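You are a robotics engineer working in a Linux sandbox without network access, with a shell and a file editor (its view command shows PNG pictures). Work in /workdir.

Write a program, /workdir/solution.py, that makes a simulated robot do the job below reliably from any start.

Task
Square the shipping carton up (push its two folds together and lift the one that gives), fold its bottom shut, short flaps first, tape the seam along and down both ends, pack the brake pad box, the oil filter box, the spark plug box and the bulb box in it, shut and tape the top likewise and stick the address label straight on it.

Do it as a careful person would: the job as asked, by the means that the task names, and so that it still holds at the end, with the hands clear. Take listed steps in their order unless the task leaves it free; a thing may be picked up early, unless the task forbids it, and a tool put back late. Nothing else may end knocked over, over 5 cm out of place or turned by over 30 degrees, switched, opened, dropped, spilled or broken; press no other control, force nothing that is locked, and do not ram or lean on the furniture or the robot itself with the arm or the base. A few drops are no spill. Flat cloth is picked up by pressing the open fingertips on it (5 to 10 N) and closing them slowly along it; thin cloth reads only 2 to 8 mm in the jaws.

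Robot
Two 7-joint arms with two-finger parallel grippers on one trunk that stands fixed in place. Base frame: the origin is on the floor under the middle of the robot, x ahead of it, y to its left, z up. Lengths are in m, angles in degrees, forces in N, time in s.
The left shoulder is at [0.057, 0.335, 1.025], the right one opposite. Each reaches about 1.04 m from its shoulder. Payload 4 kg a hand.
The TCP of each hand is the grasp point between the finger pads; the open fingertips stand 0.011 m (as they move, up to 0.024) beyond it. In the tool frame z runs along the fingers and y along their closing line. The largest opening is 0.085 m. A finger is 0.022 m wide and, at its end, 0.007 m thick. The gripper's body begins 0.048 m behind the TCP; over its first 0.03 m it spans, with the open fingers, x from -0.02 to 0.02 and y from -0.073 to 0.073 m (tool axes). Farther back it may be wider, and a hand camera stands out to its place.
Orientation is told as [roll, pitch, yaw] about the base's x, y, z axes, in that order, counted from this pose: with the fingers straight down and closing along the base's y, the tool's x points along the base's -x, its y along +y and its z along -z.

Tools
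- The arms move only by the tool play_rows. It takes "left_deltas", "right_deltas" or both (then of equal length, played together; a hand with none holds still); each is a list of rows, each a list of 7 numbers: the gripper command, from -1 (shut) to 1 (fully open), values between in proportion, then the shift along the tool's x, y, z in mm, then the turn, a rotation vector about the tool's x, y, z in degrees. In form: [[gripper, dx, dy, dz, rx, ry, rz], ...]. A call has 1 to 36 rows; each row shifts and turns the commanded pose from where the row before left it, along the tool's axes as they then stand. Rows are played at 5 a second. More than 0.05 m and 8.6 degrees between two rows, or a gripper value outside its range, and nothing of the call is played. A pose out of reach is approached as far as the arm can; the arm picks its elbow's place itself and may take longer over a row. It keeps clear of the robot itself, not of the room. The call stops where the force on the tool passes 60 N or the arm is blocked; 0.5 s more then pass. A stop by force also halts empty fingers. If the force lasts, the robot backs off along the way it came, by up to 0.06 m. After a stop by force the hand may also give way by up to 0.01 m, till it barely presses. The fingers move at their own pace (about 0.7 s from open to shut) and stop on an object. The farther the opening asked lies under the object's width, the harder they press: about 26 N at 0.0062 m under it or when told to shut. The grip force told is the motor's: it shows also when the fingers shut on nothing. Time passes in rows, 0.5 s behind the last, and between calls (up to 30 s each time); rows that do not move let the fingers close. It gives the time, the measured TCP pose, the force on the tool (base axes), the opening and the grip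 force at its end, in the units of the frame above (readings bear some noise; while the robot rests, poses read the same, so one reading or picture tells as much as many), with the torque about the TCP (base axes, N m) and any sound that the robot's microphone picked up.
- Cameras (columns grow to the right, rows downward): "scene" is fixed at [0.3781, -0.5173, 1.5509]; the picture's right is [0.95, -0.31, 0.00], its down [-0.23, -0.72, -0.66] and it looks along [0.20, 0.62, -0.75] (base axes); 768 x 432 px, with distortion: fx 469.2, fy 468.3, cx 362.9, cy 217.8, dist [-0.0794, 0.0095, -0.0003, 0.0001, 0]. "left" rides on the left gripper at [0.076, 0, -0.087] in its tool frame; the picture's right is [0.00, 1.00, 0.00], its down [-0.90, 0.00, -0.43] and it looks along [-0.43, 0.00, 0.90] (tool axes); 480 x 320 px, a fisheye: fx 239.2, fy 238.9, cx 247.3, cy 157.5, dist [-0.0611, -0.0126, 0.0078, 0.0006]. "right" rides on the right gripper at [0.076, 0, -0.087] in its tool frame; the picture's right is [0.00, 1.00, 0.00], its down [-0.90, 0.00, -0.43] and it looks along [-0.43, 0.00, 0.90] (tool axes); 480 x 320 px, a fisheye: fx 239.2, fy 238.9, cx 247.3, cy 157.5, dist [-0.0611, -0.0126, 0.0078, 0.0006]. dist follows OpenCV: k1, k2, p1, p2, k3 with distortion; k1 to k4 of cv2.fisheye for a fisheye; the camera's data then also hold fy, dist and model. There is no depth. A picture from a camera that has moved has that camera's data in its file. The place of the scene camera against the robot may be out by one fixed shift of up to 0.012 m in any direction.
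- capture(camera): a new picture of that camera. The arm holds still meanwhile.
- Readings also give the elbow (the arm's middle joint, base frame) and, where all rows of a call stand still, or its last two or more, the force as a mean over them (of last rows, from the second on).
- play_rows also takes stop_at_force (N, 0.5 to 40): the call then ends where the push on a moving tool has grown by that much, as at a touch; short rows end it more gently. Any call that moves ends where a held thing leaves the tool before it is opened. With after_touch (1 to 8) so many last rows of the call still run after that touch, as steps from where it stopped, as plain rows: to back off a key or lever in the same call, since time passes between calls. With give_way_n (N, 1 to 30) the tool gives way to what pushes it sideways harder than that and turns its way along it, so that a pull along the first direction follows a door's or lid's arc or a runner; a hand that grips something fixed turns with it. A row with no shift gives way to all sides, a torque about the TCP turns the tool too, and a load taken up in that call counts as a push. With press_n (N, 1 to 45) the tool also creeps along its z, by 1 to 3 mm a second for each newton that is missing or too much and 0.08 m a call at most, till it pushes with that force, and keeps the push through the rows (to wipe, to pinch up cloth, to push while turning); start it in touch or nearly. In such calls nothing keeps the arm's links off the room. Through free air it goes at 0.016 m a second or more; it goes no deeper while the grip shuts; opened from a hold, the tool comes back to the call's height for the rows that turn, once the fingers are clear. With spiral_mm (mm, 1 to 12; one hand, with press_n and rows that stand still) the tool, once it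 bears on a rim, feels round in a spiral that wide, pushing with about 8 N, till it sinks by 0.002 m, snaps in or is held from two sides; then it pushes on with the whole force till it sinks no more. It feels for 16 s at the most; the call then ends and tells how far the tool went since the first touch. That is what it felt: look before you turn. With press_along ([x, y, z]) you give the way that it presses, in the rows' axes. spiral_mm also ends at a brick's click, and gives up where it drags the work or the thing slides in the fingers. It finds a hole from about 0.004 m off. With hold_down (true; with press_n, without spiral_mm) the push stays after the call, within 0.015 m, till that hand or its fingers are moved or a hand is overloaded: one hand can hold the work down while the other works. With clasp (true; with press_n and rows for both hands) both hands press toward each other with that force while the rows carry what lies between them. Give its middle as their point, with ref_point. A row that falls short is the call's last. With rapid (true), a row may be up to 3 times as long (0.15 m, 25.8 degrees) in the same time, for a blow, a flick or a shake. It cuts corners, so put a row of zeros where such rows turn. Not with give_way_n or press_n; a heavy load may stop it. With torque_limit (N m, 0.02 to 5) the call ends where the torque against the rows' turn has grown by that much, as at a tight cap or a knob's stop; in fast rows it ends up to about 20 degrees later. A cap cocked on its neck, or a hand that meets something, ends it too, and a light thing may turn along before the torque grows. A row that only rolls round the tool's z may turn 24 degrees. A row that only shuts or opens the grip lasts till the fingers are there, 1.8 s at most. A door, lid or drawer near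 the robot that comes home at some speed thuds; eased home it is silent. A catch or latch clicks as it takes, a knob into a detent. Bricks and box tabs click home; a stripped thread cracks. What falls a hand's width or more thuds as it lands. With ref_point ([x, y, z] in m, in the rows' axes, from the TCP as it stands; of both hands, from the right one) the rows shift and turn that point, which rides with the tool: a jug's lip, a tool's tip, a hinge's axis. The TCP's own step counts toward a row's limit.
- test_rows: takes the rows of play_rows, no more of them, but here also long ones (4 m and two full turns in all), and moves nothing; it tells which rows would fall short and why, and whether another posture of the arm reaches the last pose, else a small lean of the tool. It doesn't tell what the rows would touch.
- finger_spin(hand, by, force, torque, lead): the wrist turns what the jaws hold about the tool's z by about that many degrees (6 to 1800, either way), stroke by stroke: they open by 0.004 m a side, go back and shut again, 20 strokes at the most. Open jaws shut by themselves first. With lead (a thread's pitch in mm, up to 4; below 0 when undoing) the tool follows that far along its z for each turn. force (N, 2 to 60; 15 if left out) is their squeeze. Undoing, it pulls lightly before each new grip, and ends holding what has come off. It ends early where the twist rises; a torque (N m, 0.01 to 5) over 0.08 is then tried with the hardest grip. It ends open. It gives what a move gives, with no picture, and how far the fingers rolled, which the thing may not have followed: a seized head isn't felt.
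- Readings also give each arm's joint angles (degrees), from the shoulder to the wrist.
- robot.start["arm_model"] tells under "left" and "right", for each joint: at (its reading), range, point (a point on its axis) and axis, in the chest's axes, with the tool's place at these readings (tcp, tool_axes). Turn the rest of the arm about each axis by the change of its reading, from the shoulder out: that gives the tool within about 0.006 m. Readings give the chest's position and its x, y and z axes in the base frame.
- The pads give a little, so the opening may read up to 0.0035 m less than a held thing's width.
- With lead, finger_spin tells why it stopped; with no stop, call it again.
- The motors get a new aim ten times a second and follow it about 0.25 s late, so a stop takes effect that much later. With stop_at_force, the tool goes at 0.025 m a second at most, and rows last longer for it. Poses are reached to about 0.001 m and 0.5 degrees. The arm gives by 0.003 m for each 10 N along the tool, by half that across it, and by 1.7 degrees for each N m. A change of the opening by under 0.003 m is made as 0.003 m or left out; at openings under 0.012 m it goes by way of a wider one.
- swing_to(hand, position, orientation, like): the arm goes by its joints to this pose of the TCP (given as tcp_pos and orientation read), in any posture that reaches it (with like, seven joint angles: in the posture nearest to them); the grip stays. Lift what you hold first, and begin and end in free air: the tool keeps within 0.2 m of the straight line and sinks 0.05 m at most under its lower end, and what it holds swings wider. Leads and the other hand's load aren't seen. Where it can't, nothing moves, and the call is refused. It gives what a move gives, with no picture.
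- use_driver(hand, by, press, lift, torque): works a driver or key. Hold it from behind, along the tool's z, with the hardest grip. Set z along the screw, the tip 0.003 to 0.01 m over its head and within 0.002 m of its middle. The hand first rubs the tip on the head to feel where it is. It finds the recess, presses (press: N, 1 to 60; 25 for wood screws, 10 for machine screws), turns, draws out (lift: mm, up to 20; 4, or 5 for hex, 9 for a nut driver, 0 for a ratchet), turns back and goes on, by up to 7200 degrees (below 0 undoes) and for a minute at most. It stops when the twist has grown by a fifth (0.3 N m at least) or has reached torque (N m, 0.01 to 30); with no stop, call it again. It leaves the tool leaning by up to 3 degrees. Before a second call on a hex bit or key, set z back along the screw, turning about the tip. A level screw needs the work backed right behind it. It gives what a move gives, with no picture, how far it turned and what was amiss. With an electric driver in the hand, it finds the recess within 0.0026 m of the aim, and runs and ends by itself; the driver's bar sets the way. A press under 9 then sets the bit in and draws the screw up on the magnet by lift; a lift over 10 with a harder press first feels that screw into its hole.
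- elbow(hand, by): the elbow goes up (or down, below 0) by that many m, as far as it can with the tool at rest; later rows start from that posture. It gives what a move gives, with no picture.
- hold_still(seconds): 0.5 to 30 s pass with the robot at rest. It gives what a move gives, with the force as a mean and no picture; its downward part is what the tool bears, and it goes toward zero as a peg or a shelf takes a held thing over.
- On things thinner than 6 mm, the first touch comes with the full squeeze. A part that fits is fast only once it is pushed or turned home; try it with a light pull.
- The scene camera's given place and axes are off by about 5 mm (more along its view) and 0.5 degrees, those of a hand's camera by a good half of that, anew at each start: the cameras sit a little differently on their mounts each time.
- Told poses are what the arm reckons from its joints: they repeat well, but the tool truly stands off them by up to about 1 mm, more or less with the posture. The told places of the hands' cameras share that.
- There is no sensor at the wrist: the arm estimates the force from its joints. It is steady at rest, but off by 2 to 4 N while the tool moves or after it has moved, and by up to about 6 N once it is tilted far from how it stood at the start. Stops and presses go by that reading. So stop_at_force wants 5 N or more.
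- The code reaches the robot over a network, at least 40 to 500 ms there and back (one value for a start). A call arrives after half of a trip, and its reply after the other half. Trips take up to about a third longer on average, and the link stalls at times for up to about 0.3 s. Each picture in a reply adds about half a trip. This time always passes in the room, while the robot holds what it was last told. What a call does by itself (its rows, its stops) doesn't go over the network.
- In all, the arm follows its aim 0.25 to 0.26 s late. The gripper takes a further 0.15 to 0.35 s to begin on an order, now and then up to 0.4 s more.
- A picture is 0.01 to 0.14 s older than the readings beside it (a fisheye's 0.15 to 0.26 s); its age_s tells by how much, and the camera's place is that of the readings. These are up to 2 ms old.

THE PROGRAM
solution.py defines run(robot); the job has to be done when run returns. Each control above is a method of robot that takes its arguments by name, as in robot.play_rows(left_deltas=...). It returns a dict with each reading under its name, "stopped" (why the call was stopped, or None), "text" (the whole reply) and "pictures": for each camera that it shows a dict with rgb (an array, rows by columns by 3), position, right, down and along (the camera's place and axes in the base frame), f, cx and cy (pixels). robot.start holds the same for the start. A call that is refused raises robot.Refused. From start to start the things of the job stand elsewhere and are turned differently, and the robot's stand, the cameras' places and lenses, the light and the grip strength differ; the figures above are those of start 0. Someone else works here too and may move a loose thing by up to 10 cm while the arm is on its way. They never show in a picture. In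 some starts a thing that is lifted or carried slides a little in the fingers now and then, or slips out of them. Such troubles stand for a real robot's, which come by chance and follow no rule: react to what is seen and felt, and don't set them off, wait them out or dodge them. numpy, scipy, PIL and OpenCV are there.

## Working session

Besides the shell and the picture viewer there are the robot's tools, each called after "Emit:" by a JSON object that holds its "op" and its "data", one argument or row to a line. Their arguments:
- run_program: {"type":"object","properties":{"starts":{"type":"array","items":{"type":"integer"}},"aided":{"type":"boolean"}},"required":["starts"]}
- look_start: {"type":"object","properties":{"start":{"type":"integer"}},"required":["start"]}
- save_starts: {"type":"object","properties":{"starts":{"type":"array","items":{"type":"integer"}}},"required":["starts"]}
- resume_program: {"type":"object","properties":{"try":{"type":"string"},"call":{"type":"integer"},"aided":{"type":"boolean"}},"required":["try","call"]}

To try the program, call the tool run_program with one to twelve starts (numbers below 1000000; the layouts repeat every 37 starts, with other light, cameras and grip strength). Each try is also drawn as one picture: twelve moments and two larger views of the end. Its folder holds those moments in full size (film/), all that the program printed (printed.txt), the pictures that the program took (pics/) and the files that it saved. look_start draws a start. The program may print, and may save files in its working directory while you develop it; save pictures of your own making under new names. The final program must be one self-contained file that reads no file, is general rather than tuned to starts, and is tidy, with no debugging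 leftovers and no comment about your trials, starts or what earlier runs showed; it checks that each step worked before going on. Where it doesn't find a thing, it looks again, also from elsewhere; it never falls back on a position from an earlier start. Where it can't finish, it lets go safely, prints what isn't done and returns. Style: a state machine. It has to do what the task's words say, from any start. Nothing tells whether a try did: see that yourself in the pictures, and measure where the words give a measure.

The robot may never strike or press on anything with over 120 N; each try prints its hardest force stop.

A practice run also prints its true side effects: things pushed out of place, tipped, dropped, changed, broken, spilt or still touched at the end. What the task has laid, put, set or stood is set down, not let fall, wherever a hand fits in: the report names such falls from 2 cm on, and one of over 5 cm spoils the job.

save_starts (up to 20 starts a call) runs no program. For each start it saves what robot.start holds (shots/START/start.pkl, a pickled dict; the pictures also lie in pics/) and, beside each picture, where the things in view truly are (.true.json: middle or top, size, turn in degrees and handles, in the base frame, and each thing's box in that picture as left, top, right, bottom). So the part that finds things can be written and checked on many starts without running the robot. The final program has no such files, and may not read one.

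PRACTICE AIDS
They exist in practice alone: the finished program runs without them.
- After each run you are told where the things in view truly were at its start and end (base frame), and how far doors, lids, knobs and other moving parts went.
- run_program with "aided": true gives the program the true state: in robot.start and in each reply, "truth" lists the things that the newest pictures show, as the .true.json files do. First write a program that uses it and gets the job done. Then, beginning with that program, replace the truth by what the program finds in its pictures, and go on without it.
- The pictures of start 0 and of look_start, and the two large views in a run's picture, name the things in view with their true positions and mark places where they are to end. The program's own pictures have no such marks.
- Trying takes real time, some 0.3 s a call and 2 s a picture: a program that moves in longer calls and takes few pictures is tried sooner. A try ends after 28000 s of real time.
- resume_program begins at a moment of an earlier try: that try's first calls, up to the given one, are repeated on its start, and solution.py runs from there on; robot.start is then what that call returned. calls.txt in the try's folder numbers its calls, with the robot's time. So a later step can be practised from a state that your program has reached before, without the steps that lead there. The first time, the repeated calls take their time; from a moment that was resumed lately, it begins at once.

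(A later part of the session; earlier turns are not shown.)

```bash
cd /workdir && cat src/grips.py src/cam.py src/shapes.py src/fits.py src/eyes.py
```

```text
def hand_points(w):
    """Points on the outside of the fingers, their links, the camera and the wrist."""
    tip = tip_reach(w)
    profile = [(w / 2, tip), (w / 2 + 0.007, tip), (w / 2 + 0.009, tip - 0.03), (w / 2 + 0.031, tip - 0.048),
               (0.06 + 0.15 * w, -0.085)]
    finger = np.concatenate([np.linspace(a, b, 6) for a, b in zip(profile, profile[1:])])
    return np.array([(x, side * y, z) for y, z in finger for side in (1, -1) for x in (-0.011, 0, 0.011)]
                    + [(x, y, -0.083) for x in (-0.053, 0.063, 0.097) for y in (-0.015, 0.015)]
                    + [(0.045 * cosd(a), 0.045 * sind(a), z) for a in range(0, 360, 45) for z in (-0.14, -0.22, -0.31)])


def clearance(points, blocks):
    """The least distance of the points from blocks, given as (pose, size); below 0 inside."""
    gaps = [abs(pose.inv() @ points) - np.divide(size, 2) for pose, size in blocks]
    distances = [np.linalg.norm(np.maximum(gap, 0), axis=-1) + np.minimum(gap.max(-1), 0) for gap in gaps]
    return np.min(distances, initial=np.inf)


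def rightmost(blocks):
    return min((pose @ cuboid(size))[..., 1].min() for pose, size in blocks)


def box_grips(name, pose, size, blocks):
    """The ways to take a box across its width for which the hand has room.

    Each is (merit, the hand's path, the hand's pose in the frame of the box's foot once it is held).
    """
    length, width, height = size
    depth = min(height - 0.006, 0.024)
    for yaw in range(0, 360, 90 if length - width < 0.002 else 180):
        foot = pose.turned(Z, yaw).at_height(TABLE)
        for offset in np.linspace(-1, 1, 5) * (length / 2 - 0.022):
            pitch = max(5, np.degrees((abs(SLOTS[name][1]) - offset - 0.048) / 0.11))  # away from the carton's end wall
            held = tip_at(vec(offset, 0, height - depth + 0.008 * sind(pitch)), leaning(-pitch, 0), width - 0.0035)
            hand = foot @ held.jaws(width + 0.01)
            room = min(clearance(hand.back(d) @ hand_points(hand.w), blocks) for d in np.arange(0, 0.09, 0.01))
            if room > 0.005:
                merit = min(room, 0.012) - abs(offset) / 8 - 0.004 * (wrap(foot.yaw + 20) / 120) ** 4
                yield merit, descent(hand), held


def box_drags(name, pose, size, blocks):
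    """The ways to draw a box along the table with the fingertips on its top, each as (merit, path, start, end)."""
    for quarter, camera, lean, distance, inset in product(range(4), (1, -1), (15, 30, 45, 60), (0.035, 0.06), (0.006, 0.014)):
        out = pose.turned(Z, 90 * quarter).R[:, 0]
        spot = pose.p + (size[2] / 2 - 0.002) * Z - (size[quarter % 2] / 2 - inset) * out  # so far back, it won't tip
        hand = touching(spot, Z, axes(-cosd(lean) * Z - sind(lean) * out, camera * out), 0.02)
        shift = distance * out
        path = [*between(hand.back(0.09), hand, 9), *between(hand, hand + shift, 4)]
        room = min(0.012, clearance((pose + shift) @ borders(cuboid(size)), blocks),
                   clearance(np.array([place @ hand_points(hand.w) for place in path]), blocks))
        merit = room + 2 * min(room, 0) + 0.01 * any(box_grips(name, pose + shift, size, blocks))
        merit += 0.002 * hand.R[0, 0] - lean / 12000 - distance / 100 - inset / 2
        yield merit, [*descent(hand), hand + shift], hand, hand + shift


def packing(name, width, held):
    """The hand with a box over the carton, and in the box's slot, where it leans to keep its links off the wall."""
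    side, y = SLOTS[name]
    over = level(0, 0.035, OPEN_END + 0.04, -90 * np.sign(y))
    foot = Pose([0, y, 2 * BOARD - LID + 0.002 + width / 2 * sind(17)], over.R)
    hand = foot.turned(Y, -17 * side) @ held
    outmost = max(side * (hand @ hand_points(width + 0.007))[:, 0])
    return over @ held, hand + side * (HALF_WIDTH - 2 * BOARD - outmost) * X


# ---------------------------------------------------------------- seeing

HUES = {'brown': (32, 9), 'red': (4, 13), 'yellow': (49, 9), 'green': (130, 22), 'blue': (214, 20)}


def grow(mask, pixels):
    """The mask widened by so many pixels (narrowed, below 0)."""
    kernel = cv2.getStructuringElement(cv2.MORPH_ELLIPSE, (2 * abs(pixels) + 1,) * 2)
    return (cv2.dilate if pixels > 0 else cv2.erode)(mask.astype(np.uint8), kernel) > 0


def blobs(mask, gap=2):
    """The outer contours of a mask whose narrow gaps are closed."""
    closed = grow(grow(mask, gap), -gap).astype(np.uint8)
    return cv2.findContours(closed, cv2.RETR_EXTERNAL, cv2.CHAIN_APPROX_NONE)[0]


def filled(contours, shape):
    return cv2.drawContours(np.zeros(shape, np.uint8), contours, -1, 1, cv2.FILLED) > 0


def hull(mask):
    return filled([cv2.convexHull(cv2.findNonZero(mask.astype(np.uint8)))], mask.shape) if mask.any() else mask


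def at_pixels(image, px, order=0):
    return map_coordinates(image, [px[..., 1], px[..., 0]], order=order, mode='nearest')


class View:
    """A picture of a hand's fisheye camera, taken at the opening w."""

    def __init__(self, picture, grey=None, mount=np.zeros(6), w=OPEN):
        self.rgb = cv2.GaussianBlur(np.asarray(picture['rgb'], np.float32), (0, 0), 0.7) + 1
        self.told = Pose(picture['position'], axes(picture['along'], vec(*picture['right'])))
        self.f, self.c = vec(picture['f'], picture['fy']), vec(picture['cx'], picture['cy'])
        self.dist = vec(*picture['dist'])
        self.mount = mount
        self.grey = self.table_colour() if grey is None else grey
        balanced = (self.rgb / self.grey).astype(np.float32)
        self.hue, self.saturation, self.value = cv2.split(cv2.cvtColor(balanced, cv2.COLOR_RGB2HSV))
        u, v = np.meshgrid(*((np.arange(n) - c) / f for n, c, f in zip(self.hue.shape[::-1], self.c, self.f)))
        aside = abs(u) + 0.02 - 3.53 * w
        fingers = (v > 0.07 + 0.82 * w) & (aside > 0) & (aside < 0.12 + v + 2 * (OPEN - w) * v) | (v > 0.53)
        self.clear = ~fingers & (np.hypot(u, v) < 0.98)
        self.clear[[0, 1, -2, -1]] = self.clear[:, [0, 1, -2, -1]] = False

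    def table_colour(self):
        """The table's grey as this camera shows it; it sets white balance and brightness."""
        spots = np.stack(np.meshgrid(np.linspace(0.5, 0.8, 30), np.linspace(-0.4, 0.45, 80), TABLE), -1)
        px = self.project(spots.reshape(-1, 3))
        rgb = np.stack([at_pixels(plane, px) for plane in cv2.split(self.rgb)], -1)
        rgb = rgb[(rgb.min(1) > 0.5 * np.median(rgb)) & (rgb.max(1) < 1.45 * rgb.min(1))]
        return np.median(rgb / rgb.mean(1, keepdims=True), 0) * np.median(rgb)

    def camera(self, mount=None):
        """The camera's pose, corrected by how it sits on its mount (shift and rotation vector)."""
        mount = self.mount if mount is None else mount
        return self.told @ Pose(mount[:3], cv2.Rodrigues(mount[3:])[0])

    def project(self, points, mount=None):
        q = self.camera(mount).inv() @ points
        r = np.maximum(np.hypot(q[..., 0], q[..., 1]), 1e-9)
        angle = np.arctan2(r, q[..., 2])
        bent = angle * np.polyval([*self.dist[::-1], 1], np.minimum(angle, 1.3) ** 2)
        return q[..., :2] * (bent / r)[..., None] * self.f + self.c

    def on_level(self, px, z):
        """The points at height z that these pixels show."""
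        K = np.array([[self.f[0], 0, self.c[0]], [0, self.f[1], self.c[1]], [0, 0, 1]])
        xy = cv2.fisheye.undistortPoints(np.array(px, float).reshape(-1, 1, 2), K, self.dist).reshape(-1, 2)
        camera = self.camera()
        rays = np.c_[xy, np.ones(len(xy))] @ camera.R.T
        return camera.p + rays * ((z - camera.p[2]) / np.minimum(rays[:, 2:], -1e-3))

    def coloured(self, colour):
        """The pixels of this colour, out to where its strength has fallen by half."""
        if colour == 'white':
            brightest = cv2.dilate(self.value, np.ones((5, 5)))
            darkest = cv2.erode(self.value, np.ones((5, 5)))
            edge = np.minimum((brightest + darkest) / 2, 0.85 * brightest)
            return (self.saturation < 0.17) & (brightest > 1.4) & (self.value > edge)
        hue, width = HUES[colour]
        chroma = self.saturation * self.value * (abs(wrap(self.hue - hue)) < width)
        strong = (chroma > 0.2) & (self.saturation > 0.16)
        shaded = (chroma > 0.06) & (self.saturation > 0.2) & grow(grow(strong, -1), 10)
        return (strong | shaded) & (chroma > 0.5 * cv2.dilate(chroma, np.ones((5, 5))))

    def pale(self, largest):
        """Print and glare: bright spots of weak colour, up to that many pixels each."""
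        mask = (self.value > 1.3) & (self.saturation < 0.4) & ~grow(grow(self.coloured('brown'), -6), 9)
        _, labels, stats, _ = cv2.connectedComponentsWithStats(mask.astype(np.uint8))
        return mask & (stats[:, cv2.CC_STAT_AREA] < largest)[labels]

    def around(self, mask, point, reach):
        """The larger blobs of the mask that lie round a point."""
        found = [blob for blob in blobs(mask) if cv2.contourArea(blob) > 40
                 and np.linalg.norm(self.on_level(blob.mean(0), point[2])[0] - point) < reach]
        least = 0.15 * max(map(cv2.contourArea, found), default=0)
        return filled([blob for blob in found if cv2.contourArea(blob) > least], mask.shape)

    def within(self, point, reach):
        """The pixels that show a level disc round a point."""
        rim = self.project([point + reach * vec(cosd(a), sind(a), 0) for a in range(0, 360, 10)])
        return filled([np.round(rim).astype(np.int32)], self.hue.shape)

    def patch(self, colour, point, reach):
        return Patch(self, self.around(self.coloured(colour), point, reach))


class Patch:
    """The pixels of a view that are taken to show one thing. Their outline draws a model's from pull pixels away."""

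    def __init__(self, view, mask, pull=99):
        self.view, self.mask = view, mask
        inside, outside = (cv2.distanceTransform(m.astype(np.uint8), cv2.DIST_L2, 5) for m in (mask, ~mask))
        self.distance = np.clip(np.where(self.mask, 0.5 - inside, outside - 0.5), -pull, pull)

    def drawn(self, px, zoom=1):
        """The pixels that faces with these borders cover."""
        canvas = np.zeros(np.multiply(self.mask.shape, zoom), np.uint8)
        for face in np.round(px * zoom * 8).astype(np.int32):
            cv2.fillPoly(canvas, [face], 1, shift=3)
        return canvas > 0

    def on_outline(self, px):
        """Which points of the faces' borders lie on the visible outline of the whole."""
        canvas = self.drawn(px, 2)
        inner = grow(filled(blobs(canvas, 4), canvas.shape), -1)
        return ~at_pixels(inner, 2 * px) & at_pixels(self.view.clear, px)

    def overlap(self, px):
        """How much of the patch and of these faces is common to both."""
        drawn = self.drawn(px)
        return (drawn & self.mask & self.view.clear).sum() / max(1, ((drawn | self.mask) & self.view.clear).sum())

    def astray(self, faces, play):
        """The share of the patch that lies more than play off these faces; 1 if they should show and do not."""
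        drawn, seen = self.drawn(self.view.project(borders(faces))), self.mask & self.view.clear
        if seen.sum() < 0.3 * (drawn & self.view.clear).sum() - 150:
            return 1.0
        distance = np.linalg.norm(faces - self.view.told.p, axis=-1).min()
        return (seen & ~grow(drawn, int(play * self.view.f[0] / distance) + 1)).sum() / (seen.sum() + 300)

    def offset(self, px, z):
        """The level shift that brings the middle of these faces onto the patch's middle."""
        masks = [m & self.view.clear for m in (self.mask, self.drawn(px))]
        if not all(m.any() for m in masks):
            return np.zeros(2)
        seen, drawn = self.view.on_level([np.argwhere(m).mean(0)[::-1] for m in masks], z)
        return (seen - drawn)[:2]


def borders(faces, n=8):
    """Points along the borders of four-cornered faces."""
    f = np.arange(n)[:, None] / n
    return (faces[:, :, None] * (1 - f) + np.roll(faces, -1, 1)[:, :, None] * f).reshape(len(faces), -1, 3)


def fit_outline(patches, pixels, guess, spread, scales=(8, 2, 1)):
    """Fits a model's outline to the patches' outlines.

    pixels(x) gives the model's borders in each patch's view, spread how far x may stray from the guess.
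    Returns x and the share of the outline that matches.
    """
    def misses(u):
        return np.concatenate([at_pixels(patch.distance, px[chosen], 1)
                               for patch, px, chosen in zip(patches, pixels(guess + u * spread), outlines)])

    def cost(u):
        miss = misses(u)
        return np.r_[np.sign(miss) * scale * np.sqrt(np.log1p((miss / scale) ** 2)), u]

    def slopes(u):
        here = cost(u)
        return np.column_stack([(cost(u + step) - here) / 0.004 for step in 0.004 * np.eye(len(u))])

    u = np.zeros(len(guess))
    for scale in scales:
        outlines = [patch.on_outline(px) for patch, px in zip(patches, pixels(guess + u * spread))]
        if sum(chosen.sum() for chosen in outlines) < 20:
            return guess, 0.0
        u = least_squares(cost, u, slopes, max_nfev=12, ftol=1e-3).x
    return guess + u * spread, np.mean(abs(misses(u)) < 2)


def locate(patches, shape, near, yaws, joints=((),), play=()):
    """Finds a thing that stands level at the height of the pose near.

    shape(*angles) gives its faces; joints lists the likely angles, from which they may stray by play.
    Returns its pose, its angles and how well it matches, from 0 to 1.
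    """
    def pixels(x):
        points = level(x[0], x[1], near.p[2], x[2]) @ borders(shape(*x[3:]))
        return [patch.view.project(points) for patch in patches]

    def centred(x):
        for _ in range(2):
            x[:2] += np.mean([patch.offset(px, near.p[2]) for patch, px in zip(patches, pixels(x))], 0)
        return x

    def overlap(x):
        return np.mean([patch.overlap(px) for patch, px in zip(patches, pixels(x))])

    guesses = [np.r_[near.p[:2], near.yaw, angles] for angles in joints]
    guesses += [centred(np.r_[near.p[:2], near.yaw + yaw, angles]) for yaw in yaws for angles in joints]
    fits = [fit_outline(patches, pixels, guess, np.r_[0.05, 0.05, 20, play])
            for guess in sorted(guesses, key=overlap, reverse=True)[:3]]
    x, match = max(((x, share * overlap(x)) for x, share in fits), key=lambda fit: fit[1])
    return level(x[0], x[1], near.p[2], x[2]), x[3:], match


# ---------------------------------------------------------------- the things' shapes, as four-cornered faces

def prism(ring, shift):
    """The faces of a convex prism over a ring of points."""
    ring = np.array(ring, float)
    after = np.roll(ring, -1, 0)
    base = np.stack([ring[:-1], ring[1:], ring[-2::-1], ring[:0:-1]], 1)[:len(ring) // 2 - 1]
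    return np.concatenate([np.stack([ring, after, after + shift, ring + shift], 1), base, base + shift])


def cuboid(size, middle=np.zeros(3)):
    return prism(middle + np.array([[1, 1, -1], [-1, 1, -1], [-1, -1, -1], [1, -1, -1]]) * size / 2, size[2] * Z)


def carton_shape(upper=(0, 0, 0, 0), lower=0, shear=90):
    """The carton with its flaps folded in by these angles; upper goes -x, -y, +x, +y."""
    across, along = (HALF_WIDTH - BOARD) * vec(sind(shear), -cosd(shear), 0), (HALF_LENGTH - BOARD) * Y
    corners = [along - across, -along - across, across - along, across + along]
    faces = []
    for a, b, hinge, angle in zip(corners, corners[1:] + corners[:1], (LONG_HINGE, SHORT_HINGE) * 2, upper):
        run = unit(b - a)
        out = np.cross(run, Z)
        panels = [(-hinge * Z, Z, 2 * hinge, 0)]
        panels += [(hinge * end, cosd(fold) * end - sind(fold) * out, FLAP, 0.002)
                   for end, fold in ((Z, angle), (-Z, lower))]
        for root, rise, height, inset in panels:
            foot = np.array([a + inset * run, b - inset * run]) + root + BOARD / 2 * out
            middle = np.concatenate([foot, foot[::-1] + height * rise])
            faces += [middle + side * BOARD / 2 * np.cross(run, rise) for side in (1, -1)]
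    return np.array(faces)


def lying_shape(shear):
    """The carton on its long wall; the frame lies on the table under its middle."""
    return Pose((BOARD + (HALF_WIDTH - BOARD) * sind(shear)) * Z, turn(Y, -90)) @ carton_shape(shear=shear)


def flat_shape():
    return lying_shape(2)


def gun_shape(side=1):
    """The tape gun's red parts, hub and handle; its frame lies in the roller, x away from the handle.

    From side 1 all of them show, from side -1 a plate hides some of both, and edge-on (0) only the handle shows.
    """
    arc, front = (np.linspace(24, 156, 8), -0.18) if side < 0 else (range(0, 360, 20), -0.1627)
    hub = prism([[-0.1045 + 0.0357 * cosd(a), 0.06 + 0.0357 * sind(a), 0.0256 * side] for a in arc], 0.002 * side * Z)
    handle = cuboid((front + 0.2947, *HANDLE), vec((front - 0.2947) / 2, 0.0335, 0))
    return np.concatenate([hub, handle]) if side else handle


def label_shape():
    return cuboid((*LABEL, 0))[-1:]


def table_edge(views):
    """The x at which the dark floor gives way to the table."""
    xs = np.arange(0.33, 0.6, 0.002)
    spots = np.stack(np.meshgrid(xs, np.linspace(-0.35, 0.42, 60), TABLE, indexing='ij'), -1)[:, :, 0]
    grey = [np.where(view.clear & (view.saturation < 0.2), view.value, np.nan) for view in views]
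    values = np.hstack([at_pixels(image, view.project(spots)) for image, view in zip(grey, views)])
    return xs[2 + np.argmax(np.nan_to_num(values[4:] - values[:-4]).sum(1))]


def fit_flat(views, near):
    return locate([view.patch('brown', near.p, 0.2) for view in views], flat_shape, near, range(-30, 31, 15))


def fit_lying(views, near):
    patches = [view.patch('brown', near.p + 0.05 * Z, 0.18) for view in views]
    return locate(patches, lying_shape, near, (-15, 0, 15), [[2], [25], [50], [70], [90]], [10])


def fit_standing(views, near):
    """Also gives the angles of the upper flaps."""
    lower = 90 if near.p[2] < middle_height(90) else 0
    flaps = [(0, 0, 0, 0), (0, 45, 0, 45), (0, 90, 50, 90), (50, 90, 0, 90), (50, 90, 50, 90), (90, 90, 90, 90)]
    return locate([view.patch('brown', near.p, 0.16) for view in views], lambda *upper: carton_shape(upper, lower),
                  near, (-20, 0, 20), flaps, [6] * 4)


def fit_rolled(taped, views, near):
    """Also tells how far the open carton is rolled over. Once taped, it stands upright if no tape shows on top."""
    patches = [view.patch('brown', near.p, 0.18) for view in views]
    fits = []
    for roll in (90, 180):
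        faces = carton_shape(lower=90 * taped) @ turn(Y, roll).T
        pose, _, match = locate(patches, lambda: faces, near.at_height(middle_height(roll)), (-20, 0, 20))
        fits.append((pose, roll, match))
    pose, roll, match = max(fits, key=lambda fit: fit[2])
    far_halves = [taped_spots(view, -side, pose) for view, side in zip(views, SIDE.values())]  # free of glare
    if taped and roll == 180 and np.mean(far_halves) < 0.5:
        return pose.at_height(middle_height(0)), 0, match
    return pose, roll, match


def gun_patch(view, near):
    return view.patch('red', near @ GUN_GRIP.p, 0.3)


def fit_gun(views, near):
    """Also tells how the gun rests. Where little but the handle shows, the roll of tape tells its ends apart."""
    patch, brown, fits = gun_patch(views[0], near), views[0].coloured('brown'), []
    sights = (ON_BACK, 1), (ON_FACE, -1), (ON_EDGE, 0), (ON_EDGE, 1), (ON_NOSE, 0)
    for (rest, side), half in product(sights, (0, 180)):
        faces = resting(level(0, 0, 0), rest) @ gun_shape(side) - GUN_HEIGHT * Z
        place, _, match = locate([patch], lambda: faces, near.turned(Z, half), range(-84, 85, 12))
        roll = patch.drawn(patch.view.project(gun_body(resting(place, rest), slice(3, None))))
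        roll &= patch.view.clear & ~patch.mask
        fits.append((place, rest, match * min(1, 6 * (roll & brown).sum() / (roll.sum() + 1))))
        if rest == ON_BACK and match > 0.8:
            break
    return max(fits, key=lambda fit: fit[2])


def fit_gun_grip(view, hand):
    """The hand's pose on the gun, which may have drooped or slid between the pads, and how well it matches."""
    def grip(x):
        return GUN_GRIP.turned(Y, -x[3]) + vec(x[0], 0, x[2])

    def pixels(x):
        return [view.project(hand @ (grip(x) + x[1] * Y).inv() @ borders(gun_shape()))]

    def overlap(x):
        return patch.overlap(pixels(x)[0])

    red, chroma = view.coloured('red'), view.saturation * view.value
    red &= chroma > 0.55 * np.median(np.r_[chroma[red], 0])
    patch = Patch(view, filled([blob for blob in blobs(grow(grow(red, -2), 2)) if len(blob) > 100], red.shape), pull=22)
    guesses = np.array(list(product(np.linspace(-0.048, 0, 5), [0], (0, 0.012, 0.026), range(-15, 19, 3))))
    guess = max(guesses, key=lambda x: overlap(x) - 5 * x[2])
    fitted = fit_outline([patch], pixels, guess, vec(0.02, 0.003, 0.001, 10), (10, 5, 3))[0]
    x = fitted if overlap(fitted) > overlap(guess) - 0.02 else guess
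    return grip(x), overlap(x)


def taped_spots(view, side, carton):
    """For spots on half of the seam and down one end: whether they are redder than the board beside them."""
    line = [(0, side * y, LID) for y in np.arange(0.005, 0.1, 0.015)]
    line += [(0, side * HALF_LENGTH, LID - z) for z in (0.012, 0.03, 0.047)]
    redness = np.log(cv2.blur(view.rgb[..., 0] / view.rgb[..., 2], (5, 5)))
    across = at_pixels(redness, view.project(carton @ (vec(*line)[:, None] + np.outer([-0.012, 0.012, -0.05, 0.05], X))))
    return across[:, :2].max(1) - across[:, 2:].max(1) > 0.2


def label_patch(view, near):
    return Patch(view, view.around(view.coloured('white') & view.within(near.p, 0.105), near.p, 0.08))


def fit_label(views, near):
    for _ in range(2):
        near, _, match = locate([label_patch(view, near) for view in views], label_shape, near, range(-45, 46, 15))
    return near, (), match


def free_end(view, carton):
    """How far beside its place on the lid the free end of the label hangs; None if no label hangs there."""
    z = carton.p[2] + LID + 0.06
    white = grow(view.coloured('white') & view.clear, -1)
    if white.any():
        x, y, _ = (carton.inv() @ view.on_level(np.argwhere(white)[:, ::-1], z) - 0.041 * X).T
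        over = (abs(x) < 0.085) & (abs(y) < HALF_LENGTH)
        if over.sum() > 1500:
            end = over & (y < np.percentile(y[over], 2) + 0.025)
            return np.percentile(x[end], [2, 98]).mean()
    return None


def box_patch(view, name, near, glare=False):
    """A box's colour; with glare, also the pale spots that adjoin it."""
    mask = view.around(view.coloured(BOXES[name][0]), near.p, 0.2)
    if glare and mask.any():
        middle = view.on_level(np.argwhere(mask).mean(0)[::-1], near.p[2])[0]
        whole = mask | view.pale(view.within(middle, 0.045).sum())
        labels = cv2.connectedComponents(grow(whole, 1).astype(np.uint8))[1]
        mask = whole & np.isin(labels, labels[mask]) & view.within(middle, 0.075)
    return Patch(view, hull(mask))


def fit_box(name, views, near):
    """Also gives the box's size as it lies, for it may have tipped onto its side."""
    (length, width, height), fits = BOXES[name][1], []
    for glare in (False, True):
        patches = [box_patch(view, name, near, glare) for view in views]
        for size, likelihood in (((length, width, height), 1), ((length, height, width), 0.93)):
            middle = near.at_height(TABLE + size[2] / 2)
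            pose, _, match = locate(patches, lambda: cuboid(size), middle, range(0, 180, 15))
            fits.append((pose, size, match * likelihood))
    return max(fits, key=lambda fit: fit[2])


class Eyes:
    """Finds the things of the job with the two hands' cameras."""

    def __init__(self, robot, arms):
        self.robot, self.arms = robot, arms
        self.grey, self.mount = {}, {hand: np.zeros(6) for hand in SIDE}

    def view(self, hand):
        picture = self.robot.capture(camera=hand)['pictures'][hand]
        return View(picture, self.grey[hand], self.mount[hand], self.arms.pose(hand).w)

    def views(self, **poses):
        self.arms.reach(wait=0.4, **poses)
        return [self.view(hand) for hand in poses]

    def find(self, what, near, stations, fit):
        """Looks from stations(near) until fit(views, near) is sure of the thing, from elsewhere if it is not."""
        offsets = [vec(0, 0, 0), vec(0.015, 0, 0.03), vec(-0.06, 0, 0.06)]
        for _ in range(6):
            views = self.views(**{hand: station + offsets[0] for hand, station in stations(near).items()})
            pose, form, match = fit(views, near)
            if match < 0.5:
                offsets = offsets[1:] + offsets[:1]
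            elif np.linalg.norm(pose.p - near.p) < 0.025:
                return pose, form
            near = pose
        raise Trouble(f'the {what} is not to be seen')

    def survey(self):
        """The table's near edge, and the poses of carton, tape gun, label and boxes."""
        first = [View(self.robot.start['pictures'][hand]) for hand in SIDE]
        self.grey = {hand: view.grey for hand, view in zip(SIDE, first)}
        edge = table_edge(first)
        flat = level(edge + 0.16, fit_flat(first, level(edge + 0.16, 0, TABLE))[0].p[1], TABLE)
        second, turned = (self.views(**{hand: surveying(side, flat.p, quarter) for hand, side in SIDE.items()})
                          for quarter in (False, True))
        carton = self.calibrate(fit_flat(second, flat)[0], first, second, turned)
        gun = fit_gun(second[1:], flat + vec(0.21, -0.38, GUN_HEIGHT - TABLE))[0]
        label = fit_label(second[:1], flat + vec(0.17, 0.3, FEEDER[2]))[0]
        boxes = {name: fit_box(name, [second[0], turned[0]], flat + vec(-0.04, 0.33, 0))[:2] for name in BOXES}
        return edge, carton, gun, label, boxes

    def calibrate(self, flat, *pairs):
        """Works out how the cameras sit on their mounts from pairs of views of the flat carton."""
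        patches = [view.patch('brown', flat.p, 0.15) for pair in pairs for view in pair]
        points = borders(flat_shape(), 16)

        def pixels(x):
            mounts = list(x[3:].reshape(2, 6)) * len(pairs)
            return [patch.view.project(level(x[0], x[1], TABLE, x[2]) @ points, mount)
                    for patch, mount in zip(patches, mounts)]

        spread = np.r_[0.02, 0.02, 5, ([0.0015] * 3 + [0.0025] * 3) * 2]
        x, share = fit_outline(patches, pixels, np.r_[flat.p[:2], flat.yaw, np.zeros(12)], spread)
        if share < 0.8:
            return flat
        self.mount = dict(zip(SIDE, x[3:].reshape(2, 6)))
        for pair in pairs:
            for hand, view in zip(SIDE, pair):
                view.mount = self.mount[hand]
        return level(x[0], x[1], TABLE, x[2])

    def carton(self, near, fit):
        return self.find('carton', near, lambda pose: {hand: viewing(side, pose.at_height(max(pose.p[2], 0.79)).p)
                                                       for hand, side in SIDE.items()}, fit)

    def gun(self, near):
        def stations(pose):
            middle = pose @ GUN_GRIP.p
            return {'right': looking(np.minimum(middle, [0.8, -0.05, 1]) + 0.33 * Z, middle - 0.025 * X)}
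        return self.find('tape gun', near, stations, fit_gun)

    def gun_grip(self):
        for _ in range(2):
            grip, match = fit_gun_grip(self.view('right'), self.arms.pose('right'))
            if match > 0.6:
                return grip
        raise Trouble('the tape gun sits badly in the hand')

    def box(self, name, near, label):
        def stations(pose):
            slant = np.interp(np.linalg.norm((pose.p - label.p)[:2]), [0.09, 0.15], [0.16, 0])  # to see under the label
            aside = max(0.04, pose.p[1] + 0.03 - self.arms.kin['left'].elbow_limit)
            return {'left': looking(pose.p + vec(0.02 - slant, -aside, 0.31), pose.p)}
        return self.find(name, near, stations, partial(fit_box, name))

    def contents(self, carton):
        """The boxes that show in the open carton."""
        found = set()
        for view in self.views(**{hand: viewing(side, carton.p) for hand, side in SIDE.items()}):
            inside = Patch(view, view.clear).drawn(view.project(borders(carton @ cuboid((0.15, 0.22, 0.1)))))
            found |= {name for name in BOXES if (grow(view.coloured(BOXES[name][0]), -1) & inside).sum() > 60}
        return found

    def label(self, near):
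        return self.find('label', near, lambda pose: {'left': looking(pose.p + 0.24 * Z, pose.p)}, fit_label)[0]

    def taped(self, carton):
        """Whether tape covers all of the seam and runs down both ends."""
        views = self.views(**{hand: carton @ facing_end(side) for hand, side in SIDE.items()})
        return all(taped_spots(*seen, carton).all() for seen in zip(views, SIDE.values()))

    def expect(self, what, patch, faces, play=0.005):
        """The last look before a touch."""
        if patch.astray(faces, play) > 0.04:
            raise Trouble(f'the {what} is not where it was')
```

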